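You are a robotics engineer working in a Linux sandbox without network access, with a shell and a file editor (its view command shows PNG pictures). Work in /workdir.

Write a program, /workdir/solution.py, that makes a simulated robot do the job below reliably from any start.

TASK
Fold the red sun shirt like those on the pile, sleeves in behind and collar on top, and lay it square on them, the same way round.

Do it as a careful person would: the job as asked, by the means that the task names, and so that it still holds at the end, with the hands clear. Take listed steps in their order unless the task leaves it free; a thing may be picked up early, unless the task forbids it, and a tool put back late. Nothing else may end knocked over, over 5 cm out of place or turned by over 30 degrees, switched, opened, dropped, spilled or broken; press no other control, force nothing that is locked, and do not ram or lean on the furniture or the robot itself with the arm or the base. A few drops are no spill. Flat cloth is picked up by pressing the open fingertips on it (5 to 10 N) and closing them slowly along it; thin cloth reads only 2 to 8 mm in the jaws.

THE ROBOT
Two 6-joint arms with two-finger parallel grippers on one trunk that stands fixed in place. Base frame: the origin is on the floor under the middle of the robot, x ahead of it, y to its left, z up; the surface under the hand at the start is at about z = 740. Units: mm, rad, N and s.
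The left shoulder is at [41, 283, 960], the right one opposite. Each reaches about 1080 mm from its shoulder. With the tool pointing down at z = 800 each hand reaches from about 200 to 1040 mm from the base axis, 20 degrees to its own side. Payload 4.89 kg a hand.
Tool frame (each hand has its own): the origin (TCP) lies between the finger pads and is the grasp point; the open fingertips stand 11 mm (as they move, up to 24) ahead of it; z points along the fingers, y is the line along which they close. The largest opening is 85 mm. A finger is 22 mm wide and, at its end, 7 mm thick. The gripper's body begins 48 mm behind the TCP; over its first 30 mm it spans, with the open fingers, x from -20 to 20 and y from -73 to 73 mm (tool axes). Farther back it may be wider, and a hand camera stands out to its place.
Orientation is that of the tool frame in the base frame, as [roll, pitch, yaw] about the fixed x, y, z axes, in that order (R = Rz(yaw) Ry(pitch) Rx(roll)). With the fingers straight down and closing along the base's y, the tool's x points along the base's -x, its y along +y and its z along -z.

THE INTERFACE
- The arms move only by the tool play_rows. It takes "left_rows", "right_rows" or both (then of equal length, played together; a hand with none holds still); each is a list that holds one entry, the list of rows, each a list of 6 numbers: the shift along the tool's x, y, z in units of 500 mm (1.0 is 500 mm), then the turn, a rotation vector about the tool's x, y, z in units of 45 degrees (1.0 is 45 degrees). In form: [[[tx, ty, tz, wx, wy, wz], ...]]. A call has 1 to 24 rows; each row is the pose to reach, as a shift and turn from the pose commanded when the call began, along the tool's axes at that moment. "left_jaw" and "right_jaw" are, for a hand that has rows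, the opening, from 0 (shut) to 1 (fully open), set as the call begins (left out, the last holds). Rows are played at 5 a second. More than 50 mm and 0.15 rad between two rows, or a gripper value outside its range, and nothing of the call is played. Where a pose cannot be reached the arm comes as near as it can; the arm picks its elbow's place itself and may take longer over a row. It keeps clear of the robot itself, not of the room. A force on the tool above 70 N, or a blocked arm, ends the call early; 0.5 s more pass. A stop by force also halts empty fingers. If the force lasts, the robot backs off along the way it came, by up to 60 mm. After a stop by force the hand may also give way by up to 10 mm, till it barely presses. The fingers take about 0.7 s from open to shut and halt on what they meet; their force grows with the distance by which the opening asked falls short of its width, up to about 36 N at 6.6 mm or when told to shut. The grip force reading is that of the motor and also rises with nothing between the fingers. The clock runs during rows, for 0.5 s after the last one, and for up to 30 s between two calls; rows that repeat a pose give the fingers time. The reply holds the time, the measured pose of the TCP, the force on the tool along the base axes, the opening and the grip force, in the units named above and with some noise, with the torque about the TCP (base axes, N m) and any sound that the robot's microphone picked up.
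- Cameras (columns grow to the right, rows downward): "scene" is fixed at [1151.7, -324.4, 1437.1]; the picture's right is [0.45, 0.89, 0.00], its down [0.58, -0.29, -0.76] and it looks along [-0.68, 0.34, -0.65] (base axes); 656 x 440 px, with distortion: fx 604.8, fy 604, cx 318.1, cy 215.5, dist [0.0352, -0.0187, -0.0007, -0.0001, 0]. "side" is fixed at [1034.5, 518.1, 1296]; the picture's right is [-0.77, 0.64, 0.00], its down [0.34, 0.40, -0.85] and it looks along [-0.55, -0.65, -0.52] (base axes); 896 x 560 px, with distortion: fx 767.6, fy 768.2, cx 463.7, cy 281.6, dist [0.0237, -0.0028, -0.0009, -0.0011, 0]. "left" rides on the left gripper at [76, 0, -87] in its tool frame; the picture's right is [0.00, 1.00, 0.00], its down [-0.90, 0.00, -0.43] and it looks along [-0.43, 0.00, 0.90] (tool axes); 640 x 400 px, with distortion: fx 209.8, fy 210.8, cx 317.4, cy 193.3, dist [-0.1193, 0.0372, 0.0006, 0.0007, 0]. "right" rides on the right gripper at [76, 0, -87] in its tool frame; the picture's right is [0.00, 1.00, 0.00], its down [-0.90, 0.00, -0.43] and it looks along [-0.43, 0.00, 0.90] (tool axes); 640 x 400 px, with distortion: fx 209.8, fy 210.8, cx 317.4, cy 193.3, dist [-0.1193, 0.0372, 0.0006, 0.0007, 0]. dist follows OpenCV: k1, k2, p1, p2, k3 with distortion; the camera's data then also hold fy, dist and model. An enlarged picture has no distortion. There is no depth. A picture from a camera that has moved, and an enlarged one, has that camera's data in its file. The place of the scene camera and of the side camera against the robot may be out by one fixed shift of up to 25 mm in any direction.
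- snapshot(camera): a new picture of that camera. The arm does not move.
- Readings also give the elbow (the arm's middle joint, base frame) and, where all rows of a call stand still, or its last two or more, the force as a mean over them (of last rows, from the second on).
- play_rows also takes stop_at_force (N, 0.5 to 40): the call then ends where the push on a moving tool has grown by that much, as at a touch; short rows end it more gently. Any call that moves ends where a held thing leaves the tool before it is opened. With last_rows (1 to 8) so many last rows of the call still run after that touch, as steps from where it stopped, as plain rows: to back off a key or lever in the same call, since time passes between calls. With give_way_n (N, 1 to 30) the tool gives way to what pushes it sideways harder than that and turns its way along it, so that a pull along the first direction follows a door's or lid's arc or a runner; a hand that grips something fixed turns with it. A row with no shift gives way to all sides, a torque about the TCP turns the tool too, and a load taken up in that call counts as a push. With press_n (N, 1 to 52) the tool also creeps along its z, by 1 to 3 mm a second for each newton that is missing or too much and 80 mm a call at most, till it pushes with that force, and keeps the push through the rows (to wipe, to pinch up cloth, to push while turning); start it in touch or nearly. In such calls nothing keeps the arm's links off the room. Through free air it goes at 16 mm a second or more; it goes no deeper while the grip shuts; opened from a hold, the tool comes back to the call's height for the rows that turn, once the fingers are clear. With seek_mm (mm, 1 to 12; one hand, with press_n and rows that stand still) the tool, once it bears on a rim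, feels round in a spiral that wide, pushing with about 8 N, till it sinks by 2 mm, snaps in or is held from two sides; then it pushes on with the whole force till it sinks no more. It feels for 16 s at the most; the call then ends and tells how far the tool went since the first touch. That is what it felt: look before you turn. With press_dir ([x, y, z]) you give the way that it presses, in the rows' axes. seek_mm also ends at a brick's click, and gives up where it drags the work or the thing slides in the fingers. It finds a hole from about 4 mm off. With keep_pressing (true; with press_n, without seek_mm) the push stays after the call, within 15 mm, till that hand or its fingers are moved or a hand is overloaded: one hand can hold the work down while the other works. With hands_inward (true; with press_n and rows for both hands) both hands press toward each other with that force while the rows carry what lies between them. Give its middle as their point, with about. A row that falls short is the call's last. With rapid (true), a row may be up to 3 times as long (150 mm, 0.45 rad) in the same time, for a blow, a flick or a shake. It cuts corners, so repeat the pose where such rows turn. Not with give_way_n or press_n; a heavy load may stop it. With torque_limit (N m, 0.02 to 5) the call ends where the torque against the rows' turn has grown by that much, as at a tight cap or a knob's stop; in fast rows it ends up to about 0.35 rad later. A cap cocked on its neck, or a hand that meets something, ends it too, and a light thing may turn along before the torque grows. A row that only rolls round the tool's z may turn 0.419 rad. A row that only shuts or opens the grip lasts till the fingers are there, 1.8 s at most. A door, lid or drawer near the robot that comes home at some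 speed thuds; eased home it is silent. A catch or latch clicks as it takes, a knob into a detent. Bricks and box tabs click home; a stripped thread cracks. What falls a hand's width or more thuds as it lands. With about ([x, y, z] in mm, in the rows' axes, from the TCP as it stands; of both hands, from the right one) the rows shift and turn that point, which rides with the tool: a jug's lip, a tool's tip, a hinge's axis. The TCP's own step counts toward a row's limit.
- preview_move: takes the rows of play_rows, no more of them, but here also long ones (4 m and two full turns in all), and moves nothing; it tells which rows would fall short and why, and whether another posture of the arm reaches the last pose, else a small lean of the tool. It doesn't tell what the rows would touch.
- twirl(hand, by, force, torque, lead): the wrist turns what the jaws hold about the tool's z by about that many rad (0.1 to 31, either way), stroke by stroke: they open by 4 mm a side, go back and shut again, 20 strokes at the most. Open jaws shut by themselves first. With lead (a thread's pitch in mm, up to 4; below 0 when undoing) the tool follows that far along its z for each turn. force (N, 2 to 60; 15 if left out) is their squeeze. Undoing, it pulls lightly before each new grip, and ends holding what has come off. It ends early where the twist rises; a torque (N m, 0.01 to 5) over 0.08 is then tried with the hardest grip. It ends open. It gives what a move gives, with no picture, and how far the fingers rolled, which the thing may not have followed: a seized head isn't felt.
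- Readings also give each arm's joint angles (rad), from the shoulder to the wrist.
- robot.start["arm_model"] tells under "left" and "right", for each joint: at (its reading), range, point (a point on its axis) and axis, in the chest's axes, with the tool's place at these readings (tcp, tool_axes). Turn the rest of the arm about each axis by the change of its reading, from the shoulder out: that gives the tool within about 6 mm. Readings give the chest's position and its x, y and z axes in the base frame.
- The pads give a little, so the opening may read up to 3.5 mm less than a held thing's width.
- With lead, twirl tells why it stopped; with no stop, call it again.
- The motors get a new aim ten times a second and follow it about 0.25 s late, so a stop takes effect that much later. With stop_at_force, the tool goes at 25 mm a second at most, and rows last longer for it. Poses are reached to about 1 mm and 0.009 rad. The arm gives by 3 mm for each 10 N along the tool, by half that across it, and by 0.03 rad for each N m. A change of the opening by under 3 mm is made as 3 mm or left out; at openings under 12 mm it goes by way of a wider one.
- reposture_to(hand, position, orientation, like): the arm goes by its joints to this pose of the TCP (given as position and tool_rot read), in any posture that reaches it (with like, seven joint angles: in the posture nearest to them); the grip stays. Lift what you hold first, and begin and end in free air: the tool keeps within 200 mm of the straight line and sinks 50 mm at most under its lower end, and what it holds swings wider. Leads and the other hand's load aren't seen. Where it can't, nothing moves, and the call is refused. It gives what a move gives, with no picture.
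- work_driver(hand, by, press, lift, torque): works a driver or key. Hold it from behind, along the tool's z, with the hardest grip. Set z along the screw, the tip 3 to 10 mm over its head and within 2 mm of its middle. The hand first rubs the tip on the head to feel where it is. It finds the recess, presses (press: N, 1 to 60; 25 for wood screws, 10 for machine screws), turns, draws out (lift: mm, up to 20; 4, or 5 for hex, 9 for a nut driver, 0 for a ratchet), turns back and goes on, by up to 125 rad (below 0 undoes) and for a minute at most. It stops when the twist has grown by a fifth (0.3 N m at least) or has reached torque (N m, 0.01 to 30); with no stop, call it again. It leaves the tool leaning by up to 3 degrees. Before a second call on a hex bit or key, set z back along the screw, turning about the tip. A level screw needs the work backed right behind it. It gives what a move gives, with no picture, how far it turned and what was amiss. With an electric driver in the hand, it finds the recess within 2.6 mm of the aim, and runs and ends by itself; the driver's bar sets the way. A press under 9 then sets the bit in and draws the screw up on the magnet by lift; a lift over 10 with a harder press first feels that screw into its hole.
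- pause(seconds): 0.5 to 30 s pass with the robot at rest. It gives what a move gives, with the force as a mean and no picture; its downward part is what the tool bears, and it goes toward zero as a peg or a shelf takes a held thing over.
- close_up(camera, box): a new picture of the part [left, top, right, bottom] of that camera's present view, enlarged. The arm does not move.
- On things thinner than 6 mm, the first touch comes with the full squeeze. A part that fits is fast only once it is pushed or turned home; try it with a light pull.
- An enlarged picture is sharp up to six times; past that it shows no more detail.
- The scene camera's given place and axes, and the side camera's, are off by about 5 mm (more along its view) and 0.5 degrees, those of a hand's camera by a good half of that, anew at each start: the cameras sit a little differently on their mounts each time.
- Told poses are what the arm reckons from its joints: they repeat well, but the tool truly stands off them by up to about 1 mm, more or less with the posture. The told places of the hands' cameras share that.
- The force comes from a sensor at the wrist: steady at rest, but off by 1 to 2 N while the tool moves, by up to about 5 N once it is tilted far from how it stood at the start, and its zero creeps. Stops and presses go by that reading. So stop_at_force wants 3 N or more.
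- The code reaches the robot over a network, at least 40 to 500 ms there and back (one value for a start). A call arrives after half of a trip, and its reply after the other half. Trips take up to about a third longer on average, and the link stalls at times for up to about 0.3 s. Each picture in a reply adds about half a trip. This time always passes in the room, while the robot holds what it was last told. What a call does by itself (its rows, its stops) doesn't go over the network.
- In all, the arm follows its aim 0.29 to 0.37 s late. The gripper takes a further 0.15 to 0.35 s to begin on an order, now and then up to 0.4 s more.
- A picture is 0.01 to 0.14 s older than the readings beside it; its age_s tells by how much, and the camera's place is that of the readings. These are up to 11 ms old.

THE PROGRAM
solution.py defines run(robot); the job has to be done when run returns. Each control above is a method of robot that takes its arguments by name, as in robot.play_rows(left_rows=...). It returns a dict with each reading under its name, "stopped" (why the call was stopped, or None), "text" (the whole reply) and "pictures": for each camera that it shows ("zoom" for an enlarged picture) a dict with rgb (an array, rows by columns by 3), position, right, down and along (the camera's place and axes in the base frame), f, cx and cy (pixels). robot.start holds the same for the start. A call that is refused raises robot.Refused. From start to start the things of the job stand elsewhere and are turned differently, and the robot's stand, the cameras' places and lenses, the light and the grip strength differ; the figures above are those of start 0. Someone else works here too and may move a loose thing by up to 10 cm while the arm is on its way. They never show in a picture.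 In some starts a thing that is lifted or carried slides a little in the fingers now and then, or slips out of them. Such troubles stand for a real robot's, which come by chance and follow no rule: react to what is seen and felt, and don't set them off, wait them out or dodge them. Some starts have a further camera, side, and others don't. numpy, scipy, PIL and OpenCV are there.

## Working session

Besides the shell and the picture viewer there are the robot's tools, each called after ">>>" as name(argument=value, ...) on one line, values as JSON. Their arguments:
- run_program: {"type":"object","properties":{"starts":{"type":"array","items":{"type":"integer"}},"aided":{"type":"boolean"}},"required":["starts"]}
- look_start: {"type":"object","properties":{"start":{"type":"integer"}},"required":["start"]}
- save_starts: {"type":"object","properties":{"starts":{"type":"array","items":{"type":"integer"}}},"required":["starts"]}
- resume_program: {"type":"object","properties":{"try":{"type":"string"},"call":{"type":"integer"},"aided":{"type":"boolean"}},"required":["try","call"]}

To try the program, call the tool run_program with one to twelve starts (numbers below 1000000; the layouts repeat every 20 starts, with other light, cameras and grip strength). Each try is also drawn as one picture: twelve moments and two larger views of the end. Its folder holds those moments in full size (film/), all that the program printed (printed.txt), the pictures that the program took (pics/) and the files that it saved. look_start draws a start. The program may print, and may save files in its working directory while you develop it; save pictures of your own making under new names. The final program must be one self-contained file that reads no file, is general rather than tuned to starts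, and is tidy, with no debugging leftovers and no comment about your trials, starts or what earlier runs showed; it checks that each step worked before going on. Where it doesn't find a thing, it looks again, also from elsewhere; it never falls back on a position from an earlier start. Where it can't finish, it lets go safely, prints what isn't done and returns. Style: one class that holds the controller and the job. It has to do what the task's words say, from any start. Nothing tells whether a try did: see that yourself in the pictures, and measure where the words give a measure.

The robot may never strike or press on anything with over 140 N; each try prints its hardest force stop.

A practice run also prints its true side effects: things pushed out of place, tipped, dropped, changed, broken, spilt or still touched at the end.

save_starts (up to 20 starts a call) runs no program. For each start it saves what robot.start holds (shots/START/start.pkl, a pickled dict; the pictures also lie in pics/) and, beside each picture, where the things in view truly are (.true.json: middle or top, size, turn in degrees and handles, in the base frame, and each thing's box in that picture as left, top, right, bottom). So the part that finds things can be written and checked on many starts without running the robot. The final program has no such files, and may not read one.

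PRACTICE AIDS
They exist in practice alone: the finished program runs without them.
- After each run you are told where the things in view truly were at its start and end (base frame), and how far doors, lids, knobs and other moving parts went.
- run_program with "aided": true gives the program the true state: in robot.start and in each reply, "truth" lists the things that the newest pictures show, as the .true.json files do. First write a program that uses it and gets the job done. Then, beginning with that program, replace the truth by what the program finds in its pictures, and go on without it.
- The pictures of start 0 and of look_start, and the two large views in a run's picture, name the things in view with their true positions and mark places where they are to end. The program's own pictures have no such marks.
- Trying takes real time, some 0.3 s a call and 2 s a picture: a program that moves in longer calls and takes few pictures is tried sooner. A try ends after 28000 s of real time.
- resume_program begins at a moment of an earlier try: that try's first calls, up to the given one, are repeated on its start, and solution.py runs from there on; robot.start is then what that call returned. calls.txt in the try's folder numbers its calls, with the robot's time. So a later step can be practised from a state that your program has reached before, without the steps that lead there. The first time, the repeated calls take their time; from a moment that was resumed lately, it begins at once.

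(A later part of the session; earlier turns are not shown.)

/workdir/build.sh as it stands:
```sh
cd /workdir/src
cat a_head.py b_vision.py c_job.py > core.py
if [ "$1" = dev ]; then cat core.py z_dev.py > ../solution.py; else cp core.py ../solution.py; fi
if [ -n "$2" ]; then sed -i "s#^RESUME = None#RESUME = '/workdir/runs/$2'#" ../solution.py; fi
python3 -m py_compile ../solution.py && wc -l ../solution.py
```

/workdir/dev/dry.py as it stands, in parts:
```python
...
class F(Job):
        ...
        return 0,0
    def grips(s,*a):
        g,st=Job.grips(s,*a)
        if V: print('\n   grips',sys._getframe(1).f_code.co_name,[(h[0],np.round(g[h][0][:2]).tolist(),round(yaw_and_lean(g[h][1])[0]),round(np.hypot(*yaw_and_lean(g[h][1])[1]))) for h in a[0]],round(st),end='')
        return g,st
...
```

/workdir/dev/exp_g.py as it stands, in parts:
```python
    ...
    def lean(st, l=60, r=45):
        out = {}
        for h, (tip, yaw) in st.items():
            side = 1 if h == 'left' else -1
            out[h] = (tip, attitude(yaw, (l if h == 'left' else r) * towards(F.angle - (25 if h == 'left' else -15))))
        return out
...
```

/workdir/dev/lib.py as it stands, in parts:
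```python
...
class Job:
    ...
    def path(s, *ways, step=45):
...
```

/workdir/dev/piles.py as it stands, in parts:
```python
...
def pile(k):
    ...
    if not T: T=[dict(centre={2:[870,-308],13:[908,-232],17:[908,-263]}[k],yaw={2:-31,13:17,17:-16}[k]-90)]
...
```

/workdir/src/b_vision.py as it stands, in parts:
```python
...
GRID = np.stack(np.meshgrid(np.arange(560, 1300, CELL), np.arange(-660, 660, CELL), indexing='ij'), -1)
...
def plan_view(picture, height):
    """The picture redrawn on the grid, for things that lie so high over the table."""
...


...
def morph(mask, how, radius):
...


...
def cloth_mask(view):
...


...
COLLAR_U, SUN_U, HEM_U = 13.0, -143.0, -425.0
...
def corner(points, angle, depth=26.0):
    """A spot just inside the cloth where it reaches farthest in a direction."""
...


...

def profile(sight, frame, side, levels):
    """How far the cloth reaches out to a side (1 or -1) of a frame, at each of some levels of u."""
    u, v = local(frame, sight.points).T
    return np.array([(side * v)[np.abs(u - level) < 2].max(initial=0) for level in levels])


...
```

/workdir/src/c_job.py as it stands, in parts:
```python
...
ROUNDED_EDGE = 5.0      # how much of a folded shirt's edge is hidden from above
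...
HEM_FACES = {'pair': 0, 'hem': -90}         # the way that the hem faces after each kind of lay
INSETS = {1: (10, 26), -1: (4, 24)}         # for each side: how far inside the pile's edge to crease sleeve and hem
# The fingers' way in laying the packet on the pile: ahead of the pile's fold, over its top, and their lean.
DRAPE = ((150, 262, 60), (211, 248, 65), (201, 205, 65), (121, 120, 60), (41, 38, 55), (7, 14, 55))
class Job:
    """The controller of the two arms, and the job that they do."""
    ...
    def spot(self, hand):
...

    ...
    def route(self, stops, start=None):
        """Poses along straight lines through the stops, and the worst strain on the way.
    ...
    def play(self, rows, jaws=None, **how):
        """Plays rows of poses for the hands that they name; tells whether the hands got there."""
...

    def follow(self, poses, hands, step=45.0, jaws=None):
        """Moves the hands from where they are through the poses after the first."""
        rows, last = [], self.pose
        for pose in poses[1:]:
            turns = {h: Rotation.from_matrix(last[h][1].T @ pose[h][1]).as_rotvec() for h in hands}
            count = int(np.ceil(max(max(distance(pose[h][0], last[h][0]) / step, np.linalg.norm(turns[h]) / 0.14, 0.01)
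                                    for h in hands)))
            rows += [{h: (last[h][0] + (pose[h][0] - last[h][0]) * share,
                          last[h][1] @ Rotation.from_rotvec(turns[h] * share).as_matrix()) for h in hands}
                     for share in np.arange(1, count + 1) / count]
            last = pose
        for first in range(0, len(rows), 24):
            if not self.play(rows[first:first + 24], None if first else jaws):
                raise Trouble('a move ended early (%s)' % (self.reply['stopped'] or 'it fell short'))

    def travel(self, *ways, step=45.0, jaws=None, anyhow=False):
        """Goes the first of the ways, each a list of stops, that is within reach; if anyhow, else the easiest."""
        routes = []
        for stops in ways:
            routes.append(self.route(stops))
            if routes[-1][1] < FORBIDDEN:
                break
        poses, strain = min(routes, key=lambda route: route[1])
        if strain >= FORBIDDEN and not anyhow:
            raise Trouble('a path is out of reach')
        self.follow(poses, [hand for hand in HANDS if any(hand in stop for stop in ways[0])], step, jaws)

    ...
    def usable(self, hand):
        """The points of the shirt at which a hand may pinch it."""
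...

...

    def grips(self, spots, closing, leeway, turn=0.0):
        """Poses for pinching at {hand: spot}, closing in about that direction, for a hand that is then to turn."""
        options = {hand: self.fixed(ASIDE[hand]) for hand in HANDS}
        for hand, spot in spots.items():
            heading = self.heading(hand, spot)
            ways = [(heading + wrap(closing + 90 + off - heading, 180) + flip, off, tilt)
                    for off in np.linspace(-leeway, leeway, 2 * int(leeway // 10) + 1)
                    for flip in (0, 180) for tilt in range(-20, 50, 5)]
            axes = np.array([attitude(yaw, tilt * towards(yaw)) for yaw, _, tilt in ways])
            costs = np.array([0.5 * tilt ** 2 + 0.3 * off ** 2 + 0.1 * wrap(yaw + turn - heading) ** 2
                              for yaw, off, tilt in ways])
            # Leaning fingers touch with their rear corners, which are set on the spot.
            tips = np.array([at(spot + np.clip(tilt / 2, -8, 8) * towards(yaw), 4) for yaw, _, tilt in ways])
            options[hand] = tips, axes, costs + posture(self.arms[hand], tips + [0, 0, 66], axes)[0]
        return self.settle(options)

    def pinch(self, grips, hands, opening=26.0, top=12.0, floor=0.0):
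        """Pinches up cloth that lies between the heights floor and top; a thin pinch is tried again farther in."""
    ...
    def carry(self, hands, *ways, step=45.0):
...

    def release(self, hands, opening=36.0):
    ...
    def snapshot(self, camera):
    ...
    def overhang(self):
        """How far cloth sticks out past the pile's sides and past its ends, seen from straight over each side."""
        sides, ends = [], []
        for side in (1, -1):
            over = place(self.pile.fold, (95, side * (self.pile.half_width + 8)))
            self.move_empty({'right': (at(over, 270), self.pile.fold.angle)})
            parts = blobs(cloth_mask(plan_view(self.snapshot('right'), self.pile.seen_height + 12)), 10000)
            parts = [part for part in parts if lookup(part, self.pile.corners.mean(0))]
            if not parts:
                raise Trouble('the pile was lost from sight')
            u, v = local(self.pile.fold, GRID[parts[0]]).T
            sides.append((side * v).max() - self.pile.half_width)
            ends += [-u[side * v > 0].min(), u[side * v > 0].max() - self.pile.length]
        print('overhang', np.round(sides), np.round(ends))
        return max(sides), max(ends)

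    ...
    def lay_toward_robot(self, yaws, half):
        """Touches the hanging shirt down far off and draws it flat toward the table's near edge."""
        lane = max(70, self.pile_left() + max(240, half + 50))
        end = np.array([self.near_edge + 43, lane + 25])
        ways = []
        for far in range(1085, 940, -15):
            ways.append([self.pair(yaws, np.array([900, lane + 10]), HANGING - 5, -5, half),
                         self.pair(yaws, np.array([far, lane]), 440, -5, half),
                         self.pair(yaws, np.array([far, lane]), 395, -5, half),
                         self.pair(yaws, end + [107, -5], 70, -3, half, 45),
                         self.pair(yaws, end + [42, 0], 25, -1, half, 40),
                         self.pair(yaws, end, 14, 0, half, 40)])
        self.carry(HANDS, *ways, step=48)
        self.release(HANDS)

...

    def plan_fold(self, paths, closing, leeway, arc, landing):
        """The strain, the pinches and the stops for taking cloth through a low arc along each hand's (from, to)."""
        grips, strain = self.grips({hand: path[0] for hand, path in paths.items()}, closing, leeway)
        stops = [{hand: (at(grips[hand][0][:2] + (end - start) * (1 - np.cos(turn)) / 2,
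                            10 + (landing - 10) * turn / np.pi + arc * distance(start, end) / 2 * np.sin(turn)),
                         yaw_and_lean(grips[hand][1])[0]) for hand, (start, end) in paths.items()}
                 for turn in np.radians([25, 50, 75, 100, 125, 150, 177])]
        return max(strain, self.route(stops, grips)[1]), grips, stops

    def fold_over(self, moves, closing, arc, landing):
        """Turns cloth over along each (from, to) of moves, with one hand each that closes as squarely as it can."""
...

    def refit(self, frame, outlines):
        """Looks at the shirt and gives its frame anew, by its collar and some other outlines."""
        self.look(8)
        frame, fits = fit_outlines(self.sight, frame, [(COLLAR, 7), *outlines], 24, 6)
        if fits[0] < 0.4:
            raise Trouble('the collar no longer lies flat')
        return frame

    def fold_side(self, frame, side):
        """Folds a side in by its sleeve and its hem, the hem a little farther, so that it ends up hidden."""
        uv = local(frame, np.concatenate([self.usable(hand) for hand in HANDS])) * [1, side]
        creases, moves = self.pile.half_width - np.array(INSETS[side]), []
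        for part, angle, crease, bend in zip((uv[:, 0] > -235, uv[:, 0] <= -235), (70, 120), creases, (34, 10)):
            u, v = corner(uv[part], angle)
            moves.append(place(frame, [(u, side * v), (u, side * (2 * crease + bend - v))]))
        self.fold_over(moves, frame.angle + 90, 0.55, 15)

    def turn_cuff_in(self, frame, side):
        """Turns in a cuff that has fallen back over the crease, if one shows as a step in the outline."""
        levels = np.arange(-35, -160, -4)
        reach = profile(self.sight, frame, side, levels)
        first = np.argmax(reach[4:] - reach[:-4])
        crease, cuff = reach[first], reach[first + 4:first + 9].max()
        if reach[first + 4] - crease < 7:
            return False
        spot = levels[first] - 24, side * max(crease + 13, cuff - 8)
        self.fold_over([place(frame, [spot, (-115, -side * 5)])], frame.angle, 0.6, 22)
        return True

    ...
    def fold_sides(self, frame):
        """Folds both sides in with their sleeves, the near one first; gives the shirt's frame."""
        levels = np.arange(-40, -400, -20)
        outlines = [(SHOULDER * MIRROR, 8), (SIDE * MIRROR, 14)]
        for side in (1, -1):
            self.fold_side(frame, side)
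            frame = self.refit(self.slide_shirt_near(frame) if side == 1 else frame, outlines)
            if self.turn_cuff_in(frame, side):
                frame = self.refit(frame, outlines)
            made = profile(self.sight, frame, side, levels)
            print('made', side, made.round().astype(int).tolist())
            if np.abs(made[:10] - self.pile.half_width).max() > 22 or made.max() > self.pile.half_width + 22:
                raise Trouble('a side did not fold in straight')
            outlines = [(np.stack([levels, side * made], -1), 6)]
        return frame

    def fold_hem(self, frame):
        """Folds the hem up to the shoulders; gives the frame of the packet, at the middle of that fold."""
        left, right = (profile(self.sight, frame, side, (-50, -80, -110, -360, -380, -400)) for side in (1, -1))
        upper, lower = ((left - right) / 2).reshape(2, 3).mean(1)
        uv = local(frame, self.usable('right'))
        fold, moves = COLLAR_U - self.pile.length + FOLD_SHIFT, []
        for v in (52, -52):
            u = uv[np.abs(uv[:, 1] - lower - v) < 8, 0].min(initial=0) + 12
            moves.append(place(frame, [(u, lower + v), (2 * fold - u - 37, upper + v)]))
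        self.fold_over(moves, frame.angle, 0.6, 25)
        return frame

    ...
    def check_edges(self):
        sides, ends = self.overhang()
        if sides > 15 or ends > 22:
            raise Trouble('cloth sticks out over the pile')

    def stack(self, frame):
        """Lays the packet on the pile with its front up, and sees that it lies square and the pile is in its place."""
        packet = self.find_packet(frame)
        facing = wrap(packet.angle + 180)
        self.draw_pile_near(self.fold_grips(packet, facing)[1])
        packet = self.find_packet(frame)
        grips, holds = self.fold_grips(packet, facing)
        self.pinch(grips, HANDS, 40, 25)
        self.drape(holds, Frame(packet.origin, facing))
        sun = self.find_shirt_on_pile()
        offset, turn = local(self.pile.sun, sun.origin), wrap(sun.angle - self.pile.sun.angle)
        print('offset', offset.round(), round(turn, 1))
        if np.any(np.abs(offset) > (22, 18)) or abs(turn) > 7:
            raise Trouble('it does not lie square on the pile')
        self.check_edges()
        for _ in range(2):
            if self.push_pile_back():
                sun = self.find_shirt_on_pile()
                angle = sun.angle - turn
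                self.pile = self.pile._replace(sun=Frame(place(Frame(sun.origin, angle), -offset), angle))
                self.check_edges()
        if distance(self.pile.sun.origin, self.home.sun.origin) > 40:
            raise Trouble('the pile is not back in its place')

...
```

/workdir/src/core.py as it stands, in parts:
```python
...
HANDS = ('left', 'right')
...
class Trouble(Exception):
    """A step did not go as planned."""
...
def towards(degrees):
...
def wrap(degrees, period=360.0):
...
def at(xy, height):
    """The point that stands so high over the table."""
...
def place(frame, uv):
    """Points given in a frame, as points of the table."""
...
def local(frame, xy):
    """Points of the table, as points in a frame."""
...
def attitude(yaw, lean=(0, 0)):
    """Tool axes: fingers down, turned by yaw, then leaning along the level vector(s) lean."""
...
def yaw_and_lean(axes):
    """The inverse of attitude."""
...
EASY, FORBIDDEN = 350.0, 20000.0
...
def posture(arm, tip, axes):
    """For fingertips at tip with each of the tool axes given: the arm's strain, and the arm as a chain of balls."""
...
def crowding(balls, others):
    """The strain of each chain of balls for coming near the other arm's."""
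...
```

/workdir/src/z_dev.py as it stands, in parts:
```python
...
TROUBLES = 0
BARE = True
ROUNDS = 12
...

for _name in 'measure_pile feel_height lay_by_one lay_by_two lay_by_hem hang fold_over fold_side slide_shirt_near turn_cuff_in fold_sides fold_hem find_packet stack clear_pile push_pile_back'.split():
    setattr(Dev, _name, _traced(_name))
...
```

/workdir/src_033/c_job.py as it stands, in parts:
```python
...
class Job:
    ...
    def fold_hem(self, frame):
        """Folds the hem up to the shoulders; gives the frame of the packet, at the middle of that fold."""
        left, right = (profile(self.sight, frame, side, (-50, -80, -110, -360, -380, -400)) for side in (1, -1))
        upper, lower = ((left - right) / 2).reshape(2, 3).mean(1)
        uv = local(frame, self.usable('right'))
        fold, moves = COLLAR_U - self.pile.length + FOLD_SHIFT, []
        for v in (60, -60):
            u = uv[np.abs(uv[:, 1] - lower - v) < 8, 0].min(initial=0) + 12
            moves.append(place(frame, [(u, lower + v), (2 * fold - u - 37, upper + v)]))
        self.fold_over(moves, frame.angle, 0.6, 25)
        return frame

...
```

View /workdir/dev/m.png

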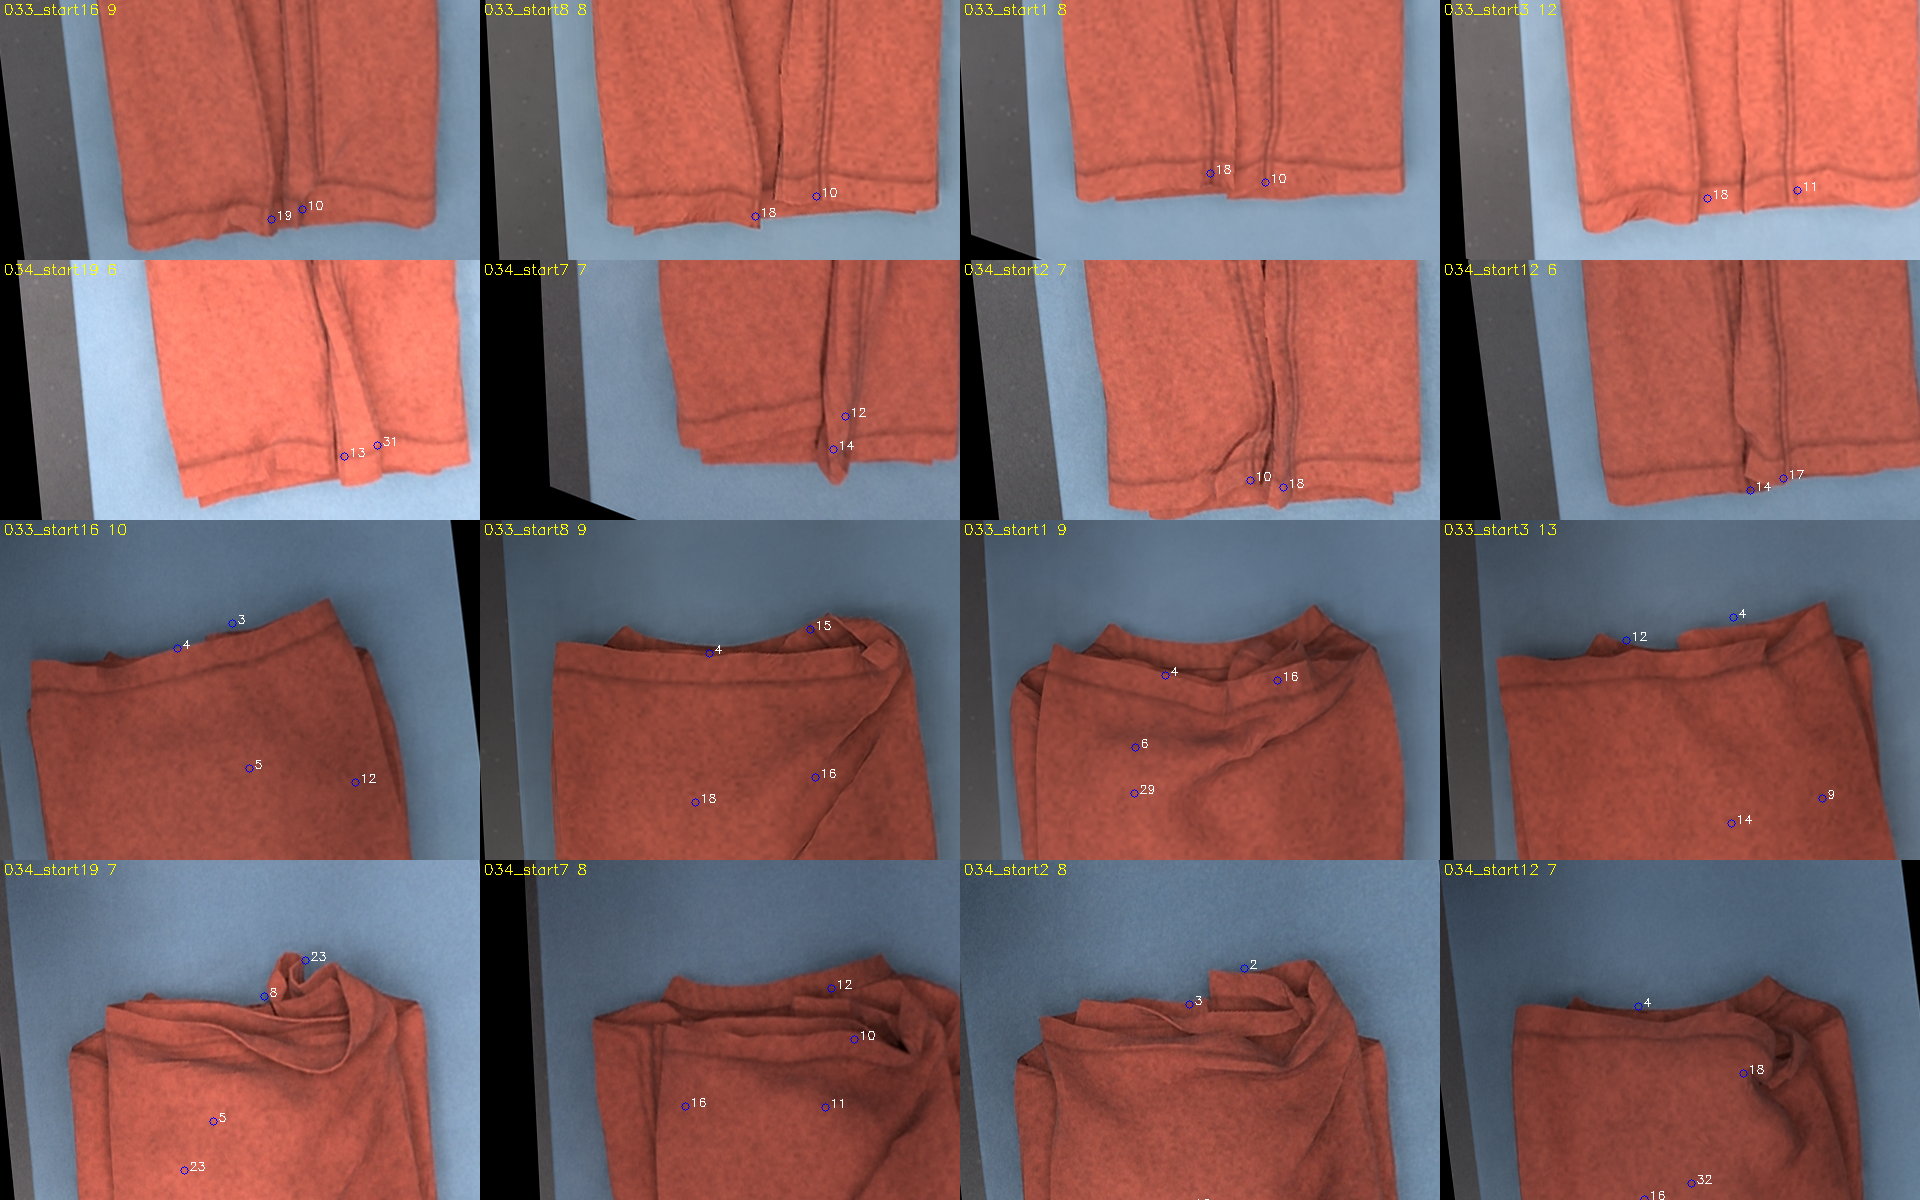

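```bash
cd /workdir; bash build.sh >/dev/null; cd dev; cat > hf.py <<'E'
from dry import *
j=F(19)
for y0,y1 in ((-62,335),(-80,305)):
 for half in (52,62):
  for far in HANDS:
    near=[h for h in HANDS if h!=far][0]
    xs={far:738+half,near:738-half}
    opts={}
    for h in HANDS:
        ways=[(off+flip,tilt,lead) for off in range(-20,21,10) for flip in (0,180) for tilt in range(-45,56,5) for lead in (0,)]
        axes=np.array([attitude(yaw,tilt*towards(yaw)) for yaw,tilt,_ in ways])
        st=np.zeros(len(ways)); B=[]
        for s,z in ((0,4),(.25,100),(.5,135),(.75,110),(1,25)):
            a,b=posture(j.arms[h],np.tile(at((xs[h],y0+s*(y1-y0)),z),(len(ways),1)),axes); st=np.maximum(st,a); B.append(b)
        ok=np.where(st<FORBIDDEN)[0]; opts[h]=([ways[i] for i in ok],st[ok],[b[ok] for b in B])
    res=[]
    for i,w in enumerate(opts['left'][0]):
        if not len(opts['right'][0]): break
        c=np.max([crowding(bR,bL[i]) for bR,bL in zip(opts['right'][2],opts['left'][2])],0)+opts['right'][1]+opts['left'][1][i]
        c2=c+np.array([.1*(t*t+w[1]**2)+.3*(wrap(y,180)**2+wrap(w[0],180)**2) for y,t,_ in opts['right'][0]])
        k=np.argmin(c2); res.append((round(c2[k]),round(c[k]),w[:2],opts['right'][0][k][:2]))
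    print(y0,y1,half,'far',far,len(opts['left'][0]),len(opts['right'][0]),sorted(res)[:3])
E
python3 hf.py; sed -n 1,12p /dev/null; grep -A12 "> fold_hem" ../runs/033_start16/log.txt | tail -5 | cut -c1-150;  grep -A12 "> fold_hem" ../runs/033_start3/log.txt | tail -5 | cut -c1-150
```

```text
-62 335 52 far left 65 22 [(242, 0, (200, 5), (10, 30)), (254, 11, (200, 0), (0, 35)), (282, 0, (200, -5), (0, 40))]
-62 335 52 far right 88 0 []
-62 335 62 far left 63 25 [(182, 27, (10, -5), (0, 35)), (190, 65, (0, -5), (0, 35)), (202, 42, (0, 0), (0, 40))]
-62 335 62 far right 90 0 []
-80 305 52 far left 63 41 [(223, 10, (200, 5), (0, 30)), (242, 0, (200, 0), (0, 35)), (282, 0, (200, -5), (0, 40))]
-80 305 52 far right 89 3 [(38092, 37532, (-20, 40), (20, 40)), (39738, 39215, (-20, 35), (20, 40)), (41274, 40784, (-20, 30), (20, 40))]
-80 305 62 far left 61 45 [(202, 42, (0, 0), (0, 40)), (210, 0, (200, 0), (0, 30)), (211, 21, (-10, 0), (0, 40))]
-80 305 62 far right 91 2 [(27509, 26986, (-20, 40), (20, 35)), (29473, 28951, (-20, 35), (20, 40)), (31495, 31005, (-20, 30), (20, 40))]
    play 128 24  t 291.8 L [681, 303, 33] yaw-12 lean36 e4 w2.4 R [787, 297, 26] yaw8 lean50 e6 w2.7  real 35
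    play 129 2  t 293.6 L [682, 303, 33] yaw-12 lean36 e0 w36.3 R [788, 298, 26] yaw8 lean50 e1 w36.0  real 13
    play 130 2  t 294.8 L [680, 303, 103] yaw-12 lean45 e1 w36.3 R [788, 298, 102] yaw8 lean43 e2 w36.0  real 7
  < fold_hem [[743, 325], 87.8]
  > stack [[[743, 325], 87.8]]
    play 170 24  t 439.9 L [675, 302, 28] yaw-9 lean28 e3 w2.3 R [782, 306, 27] yaw11 lean57 e3 w3.1  real 31
    play 171 2  t 441.7 L [675, 302, 28] yaw-9 lean29 e0 w36.3 R [782, 307, 29] yaw11 lean57 e2 w35.5  real 10
    play 172 2  t 443.0 L [675, 303, 99] yaw-9 lean28 e1 w36.3 R [782, 306, 96] yaw11 lean57 e3 w36.3  real 6
  < fold_hem [[737, 333], 91.0]
  > stack [[[737, 333], 91.0]]
```

```bash
cd /workdir
python3 - <<'E'
def rep(a,b,n=1):
    global s
    assert s.count(a)==n,(s.count(a),a); s=s.replace(a,b)
def between(a,b,new):
    global s
    i=s.index(a); j=s.index(b,i); s=s[:i]+new+s[j:]
p='src/c_job.py'; s=open(p).read()
between("    def follow(","    def travel(",'''    def rows_through(self, poses, hands, step):
        """Rows that take the hands from where they are through the poses, in steps that the robot allows."""
        rows, last = [], self.pose
        for pose in poses:
            shifts = {h: pose[h][0] - last[h][0] for h in hands}
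            turns = {h: Rotation.from_matrix(last[h][1].T @ pose[h][1]).as_rotvec() for h in hands}
            count = max(int(np.ceil(max(np.linalg.norm(shifts[h]) / step, np.linalg.norm(turns[h]) / 0.14, 1) - 1e-6))
                        for h in hands)
            rows += [{h: (last[h][0] + shifts[h] * share,
                          last[h][1] @ Rotation.from_rotvec(turns[h] * share).as_matrix()) for h in hands}
                     for share in np.arange(1, count + 1) / count]
            last = pose
        return rows

    def follow(self, poses, hands, step, jaws):
        while poses:
            rows = self.rows_through(poses, hands, step)
            if not self.play(rows[:24], jaws):
                raise Trouble('a move ended early (%s)' % (self.reply['stopped'] or 'it fell short'))
            poses, jaws = rows[24:], None

''')
rep("self.follow(poses, [hand","self.follow(poses[1:], [hand")
rep(", step=48)",", step=46)",2)
rep('''    def grips(self, spots, closing, leeway, turn=0.0):
        """Poses for pinching at {hand: spot}, closing in about that direction, for a hand that is then to turn."""
''','''    def grips(self, spots, closing, leeway, turn=0.0, shifts=None):
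        """Poses for pinching at {hand: spot}, closing in about that direction.

        They suit hands that are then to turn by so much, or to shift by {hand: shift} without turning."""
''')
rep('''            options[hand] = tips, axes, costs + posture(self.arms[hand], tips + [0, 0, 66], axes)[0]
''','''            for shift in [(0, 0)] + ([shifts[hand]] if shifts else []):
                costs = costs + posture(self.arms[hand], tips + [*shift, 66], axes)[0]
            options[hand] = tips, axes, costs
''')
between("    def plan_fold(","    def refit(",'''    def plan_fold(self, paths, closing, leeway, steady, arc, landing):
        """The strain, the pinches and the stops for taking cloth through a low arc along each hand's (from, to)."""
        shifts = {hand: end - start for hand, (start, end) in paths.items()}
        grips, strain = self.grips({hand: path[0] for hand, path in paths.items()}, closing, leeway,
                                   shifts=shifts if steady else None)
        stops = [{hand: (at(grips[hand][0][:2] + shift * (1 - np.cos(turn)) / 2,
                            10 + (landing - 10) * turn / np.pi + arc * np.linalg.norm(shift) / 2 * np.sin(turn)),
                         grips[hand][1] if steady else yaw_and_lean(grips[hand][1])[0])
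                  for hand, shift in shifts.items()} for turn in np.radians([25, 50, 75, 100, 125, 150, 177])]
        return max(strain, self.route(stops, grips)[1]), grips, stops

    def turn_over(self, moves, closing, arc, landing):
        """Turns cloth over along each (from, to) of moves, and gives the hands that then still hold it.

        The cloth stays smoothest if the fingers close squarely across its edge and keep their lean."""
        for leeway, steady in ((10, True), (20, True), (10, False), (30, False), (50, False)):
            strain, grips, stops = min((self.plan_fold(dict(zip(hands, moves)), closing, leeway, steady, arc, landing)
                                        for hands in (HANDS, HANDS[::-1])), key=lambda plan: plan[0])
            if strain < FORBIDDEN:
                hands = list(stops[0])
                self.pinch(grips, hands, top=landing)
                self.carry(hands, stops, step=25)
                return hands
        raise Trouble('a fold is out of reach')

''')
between("    def fold_side(","    def turn_cuff_in(",'''    def crease(self, levels):
        """How far from the middle a side's crease belongs at levels of u. It tapers, so that the hem ends up hidden."""
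        return self.pile.half_width + np.interp(levels, (HEM_U, -60), (-12, 1))

    def crease_error(self, hand, frame, side):
        """How much too far out the crease lies beside a hand that holds the side, as that hand's camera sees it."""
        levels = local(frame, self.spot(hand))[0].clip(-370, -110) + np.arange(-40, 41, 10)
        points = GRID[morph(cloth_mask(plan_view(self.snapshot(hand), 9)), cv2.MORPH_OPEN, 8)]
        errors = profile(points, frame, side, levels) - self.crease(levels)
        print('crease', hand, levels[4].round(), errors.round().astype(int).tolist())
        return np.median(errors) if abs(np.median(errors)) < 45 else None

    def fold_side(self, frame, side):
        """Folds a side in by its sleeve and its hem: first a little short, then as far as the crease needs."""
        uv = local(frame, np.concatenate([self.usable(hand) for hand in HANDS])) * [1, side]
        moves = []
        for part, angle, bend in zip((uv[:, 0] > -235, uv[:, 0] <= -235), (70, 120), (20, 0)):
            u, v = corner(uv[part], angle)
            moves.append(place(frame, [(u, side * v), (u, side * (2 * self.crease(u) + bend + SHORT - v))]))
        hands = self.turn_over(moves, frame.angle + 90, 0.55, 15)
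        errors = {hand: self.crease_error(hand, frame, side) for hand in hands}
        inward = np.append(-side * towards(frame.angle + 90), 0)
        self.carry(hands, [{hand: (self.pose[hand][0] + inward * (SHORT if error is None else np.clip(2 * error, -10, 55)),
                                   self.pose[hand][1]) for hand, error in errors.items()}], step=15)
        if PROBE:
            self.errors = [self.crease_error(hand, frame, side) for hand in hands]
        self.release(hands)

''')
rep("self.fold_over([place(frame, [spot, (-115, -side * 5)])], frame.angle, 0.6, 22)","self.release(self.turn_over([place(frame, [spot, (-115, -side * 5)])], frame.angle, 0.6, 22))")
rep("self.fold_over(moves, frame.angle, 0.6, 25)","self.release(self.turn_over(moves, frame.angle, 0.6, 25))")
s=s.replace("profile(self.sight,","profile(self.sight.points,")
between("INSETS =","# The fingers' way","SHORT = 20.0            # how far short of its place a side is first set down\nPROBE = True\n")
rep("if np.abs(made[:10] - self.pile.half_width).max() > 22 or made.max() > self.pile.half_width + 22:","if np.abs(made - self.crease(levels))[:10].max() > 18 or made.max() > self.pile.half_width + 18:")
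rep("for v in (52, -52):","for v in (60, -60):")
rep("(22, 18)","(22, 20)")
rep("""            ends += [-u[side * v > 0].min(), u[side * v > 0].max() - self.pile.length]""","""            ends += [-u[side * v > 0].min(), u[side * v > 0].max() - self.pile.length + ROUNDED_EDGE]""")
rep("sides > 15 or ends > 22","sides > 15 or ends > 21")
open(p,'w').write(s)
p='src/b_vision.py'; s=open(p).read()
rep('''def profile(sight, frame, side, levels):
    """How far the cloth reaches out to a side (1 or -1) of a frame, at each of some levels of u."""
    u, v = local(frame, sight.points).T''','''def profile(points, frame, side, levels):
    """How far the points reach out to a side (1 or -1) of a frame, at each of some levels of u."""
    u, v = local(frame, points).T''')
rep("profile(sight, frame","profile(sight.points, frame")
open(p,'w').write(s)
p='src/z_dev.py'; s=open(p).read()
rep("hang fold_over","hang turn_over"); rep("BARE = True","BARE = False")
open(p,'w').write(s)
p='dev/dry.py'; s=open(p).read()
rep("    def grips(s,*a):\n        g,st=Job.grips(s,*a)\n        if V:","    def crease_error(s,*a): return 10\n    def pinch(s,g,hands,*a,**k):\n        if V: print('\\n   pinch',sys._getframe(2).f_code.co_name,[(h[0],np.round(g[h][0][:2]).tolist(),round(yaw_and_lean(g[h][1])[0]),round(np.hypot(*yaw_and_lean(g[h][1])[1]))) for h in hands],sys._getframe(1).f_locals.get('steady'),end='')\n        Job.pinch(s,g,hands,*a,**k)\n    def grips(s,*a,**k):\n        g,st=Job.grips(s,*a,**k)\n        if V>1:")
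open(p,'w').write(s)
E
bash build.sh; cd dev; python3 dry.py -v 0 19 13 | grep -E "pinch|TROUBLE|alt" | cut -c1-150
```

```text
1273 ../solution.py
   pinch lay_by_hem [('l', [996.0, 243.0], 0, 15), ('r', [997.0, -51.0], 10, 30)] NoneTrue
   pinch lay_by_hem [('l', [696.0, -61.0], 5, 10), ('r', [992.0, -84.0], 15, 25)] NoneTrue
   pinch fold_side [('l', [646.0, 251.0], -85, 0), ('r', [692.0, -58.0], 75, 0)] True
   pinch fold_side [('l', [969.0, 218.0], -80, 20), ('r', [883.0, -69.0], 80, 5)] True
   pinch fold_hem [('r', [683.0, -69.0], 10, 40), ('l', [796.0, -70.0], -10, 0)] Truepacket 214 189 0 0.97
   pinch <module> [('l', [796.0, 154.0], 0, 20), ('r', [675.0, 154.0], 0, 15)] None minx 693offset [0. 0.] 0.0
   pinch attempt [('r', [792.0, -366.0], 18, 0)] None minx 693 rows 665 cpu 3
   pinch lay_by_hem [('l', [994.0, 345.0], -2, 10), ('r', [986.0, 48.0], 8, 40)] None  alt lay_sideways 927 1True
   pinch lay_by_hem [('l', [696.0, -35.0], 5, 10), ('r', [992.0, -60.0], 15, 25)] None  alt lay_sideways 927 1True
   pinch fold_side [('l', [646.0, 277.0], -85, 0), ('r', [692.0, -32.0], 75, 0)] True
   pinch fold_side [('l', [969.0, 242.0], -80, 20), ('r', [883.0, -44.0], 80, 5)] True
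   pinch fold_hem [('r', [683.0, -44.0], 10, 35), ('l', [793.0, -45.0], -10, 5)] Truepacket 214 189 0 0.97
   pinch <module> [('l', [796.0, 180.0], 0, 20), ('r', [675.0, 180.0], 0, 15)] None minx 686offset [0. 0.] 0.0
   pinch attempt [('r', [857.0, -226.0], -22, 0)] None minx 745 rows 742 cpu 9
   pinch lay_by_hem [('l', [994.0, 342.0], -2, 10), ('r', [988.0, 45.0], 8, 40)] None  alt lay_sideways 927 1True
   pinch lay_by_hem [('l', [696.0, -40.0], 5, 10), ('r', [992.0, -63.0], 15, 25)] None  alt lay_sideways 927 2True
   pinch fold_side [('l', [646.0, 272.0], -85, 0), ('r', [692.0, -37.0], 75, 0)] True
   pinch fold_side [('l', [969.0, 239.0], -80, 20), ('r', [883.0, -48.0], 80, 5)] True
   pinch fold_hem [('r', [683.0, -48.0], 10, 35), ('l', [793.0, -49.0], -10, 5)] Truepacket 214 189 0 0.97
   pinch <module> [('l', [796.0, 175.0], 0, 20), ('r', [675.0, 175.0], 0, 15)] None minx 771offset [0. 0.] 0.0
   pinch attempt [('r', [868.0, -245.0], 16, 0)] None minx 771 rows 666 cpu 8
```

```bash
cd /workdir; ls; wc -l src/*.py
```

```text
__pycache__
build.sh
dev
pics
runs
shots
solution.py
src
src_022
src_030
src_032
src_033
start0
   147 src/a_head.py
   283 src/b_vision.py
   843 src/c_job.py
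  1273 src/core.py
   170 src/z_dev.py
  2716 total
```

```bash
cd /workdir; cat src/a_head.py
```

```text
"""Folds the sun shirt like those on the pile and lays it square on them.

The shirt is opened by its sleeves and then drawn out by its hem, so that it lies flat with its back
up. Its sides are folded in and its hem is folded up to the collar. The packet is lifted by that fold,
turned over and draped onto the pile. After every step a hand's camera tells what came of it.

Lengths are in mm and angles in degrees. On the shirt, u runs from the back of the neck away from the
hem and v runs to the left of that.
"""
from collections import namedtuple
from contextlib import suppress

import cv2
import numpy as np
from scipy import ndimage
from scipy.spatial.transform import Rotation

HANDS = ('left', 'right')
TABLE_Z = 740.0
FINGERTIP = 23.0
FULL_OPENING = 85.0

Frame = namedtuple('Frame', 'origin angle')
Sight = namedtuple('Sight', 'view mask points depth seams sun letters')
Sleeve = namedtuple('Sleeve', 'score spot other')
Stack = namedtuple('Stack', 'sun height mask')


class Trouble(Exception):
    """A step did not go as planned."""


# ----- geometry -----

DOWN = np.diag([-1.0, 1.0, -1.0])


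def unit(vector):
    vector = np.asarray(vector, float)
    return vector / np.maximum(np.linalg.norm(vector, axis=-1, keepdims=True), 1e-9)


def distance(a, b):
    return np.linalg.norm(np.subtract(a, b), axis=-1)


def towards(degrees):
    return np.stack([np.cos(np.radians(degrees)), np.sin(np.radians(degrees))], -1)


def bearing(vector):
    return float(np.degrees(np.arctan2(vector[1], vector[0])))


def wrap(degrees, period=360.0):
    return (degrees + period / 2) % period - period / 2


def at(xy, height):
    """The point that stands so high over the table."""
    return np.array([xy[0], xy[1], TABLE_Z + height])


def place(frame, uv):
    """Points given in a frame, as points of the table."""
    return frame.origin + np.asarray(uv, float) @ towards([frame.angle, frame.angle + 90])


def local(frame, xy):
    """Points of the table, as points in a frame."""
    return (xy - frame.origin) @ towards([frame.angle, frame.angle + 90]).T


def attitude(yaw, lean=(0, 0)):
    """Tool axes: fingers down, turned by yaw, then leaning along the level vector(s) lean."""
    lean = np.radians(np.asarray(lean, float))
    axis = np.stack([lean[..., 1], -lean[..., 0], np.zeros_like(lean[..., 0])], -1)
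    return Rotation.from_rotvec(axis).as_matrix() @ Rotation.from_euler('z', yaw, degrees=True).as_matrix() @ DOWN


def yaw_and_lean(axes):
    """The inverse of attitude."""
    lean = unit(axes[:2, 2]) * np.degrees(np.arccos(np.clip(-axes[2, 2], -1, 1)))
    upright = attitude(0, lean) @ DOWN
    return bearing(-(upright.T @ axes)[:2, 0]), lean


# ----- the arms' reach and clearance -----

EASY, FORBIDDEN = 350.0, 20000.0
RADII = np.array([58, 58, 58, 48, 48, 48, 52, 50, 50, 50, 50, 46, 46, 40, 30, 30, 18, 26], float)
LEANS = np.array([(ahead, aside) for ahead in range(-20, 91, 5) for aside in range(-80, 81, 5)
                  if np.hypot(ahead, aside) < 45 or np.hypot(ahead, aside) <= 90 and ahead % 10 == aside % 10 == 0])


def arm_geometry(model, chest):
    """The place of an arm's base and the lengths of its links."""
    point, axis = np.array(model['point']) + chest, np.array(model['axis'])
    across = axis[1]
    upper, fore = (np.linalg.norm(np.cross(point[b] - point[a], across)) for a, b in ((1, 3), (3, 4)))
    return dict(base=np.array([*point[0, :2], point[1, 2]]), upper=upper, fore=fore,
                shoulder=(point[1] - point[0]) @ across, offset=(point[5] - point[0]) @ across,
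                wrist=abs((point[6] - point[5]) @ axis[5]), hand=abs((model['tcp'] + chest - point[5]) @ axis[6]))


def penalty(excess):
    return FORBIDDEN * np.minimum(excess, 1) + 500 * excess


def posture(arm, tip, axes):
    """For fingertips at tip with each of the tool axes given: the arm's strain, and the arm as a chain of balls."""
    x, y, z = axes[..., 0], axes[..., 1], axes[..., 2]
    tcp = tip - FINGERTIP * z
    centre = tcp - arm['hand'] * z
    out = centre - arm['base']
    pan = np.arctan2(out[:, 1], out[:, 0]) - np.arcsin(arm['offset'] / np.hypot(out[:, 0], out[:, 1]).clip(200))
    ahead = np.stack([np.cos(pan), np.sin(pan), 0 * pan], -1)
    across = np.stack([-np.sin(pan), np.cos(pan), 0 * pan], -1)
    link = unit(np.cross(z, across))
    knuckle = centre - arm['wrist'] * link
    wrist = knuckle - arm['offset'] * across
    far, high = ((wrist - arm['base']) * ahead).sum(-1), wrist[:, 2] - arm['base'][2]
    span = np.hypot(far, high)
    rise = np.arctan2(high, far) + np.arccos(
        np.clip((span ** 2 + arm['upper'] ** 2 - arm['fore'] ** 2) / (2 * span * arm['upper']), -1, 1))
    elbow = arm['base'] + arm['upper'] * (np.cos(rise)[:, None] * ahead + np.sin(rise)[:, None] * [0, 0, 1])
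    inner = elbow + arm['shoulder'] * across
    balls = np.stack([inner - 0.25 * (elbow - arm['base']), inner,
                      *(elbow + share * (wrist - elbow) for share in np.linspace(0, 1, 5)),
                      (wrist + knuckle) / 2, knuckle, *(centre + along * z for along in (0, -25, 60, 120)),
                      tcp - 70 * z, tcp - 50 * z + 45 * y, tcp - 50 * z - 45 * y, tcp, tcp + 76 * x - 87 * z], 1)
    slack = arm['upper'] + arm['fore'] - span
    roll = np.degrees(np.arccos(np.clip(-(x * link).sum(-1), -1, 1)))
    over_table = balls[:, :, 2] - RADII - TABLE_Z
    excess = (np.maximum(0, 8 - slack) + np.maximum(0, roll - 165)
              + np.maximum(0, 55 - over_table[:, :11].min(1))
              + np.maximum(0, 4 - over_table[:, [11, 12, 13, 14, 15, 17]].min(1))
              + 100 * np.maximum(0, np.abs((z * across).sum(-1)) - 0.85))
    return np.maximum(0, 30 - slack) ** 2 + penalty(excess), balls


def crowding(balls, others):
    """The strain of each chain of balls for coming near the other arm's."""
    gap = (distance(balls[:, :, None], others[None, None]) - RADII[:, None] - RADII).min((1, 2))
    return np.maximum(0, 55 - gap) ** 2 + penalty(np.maximum(0, 22 - gap))
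```

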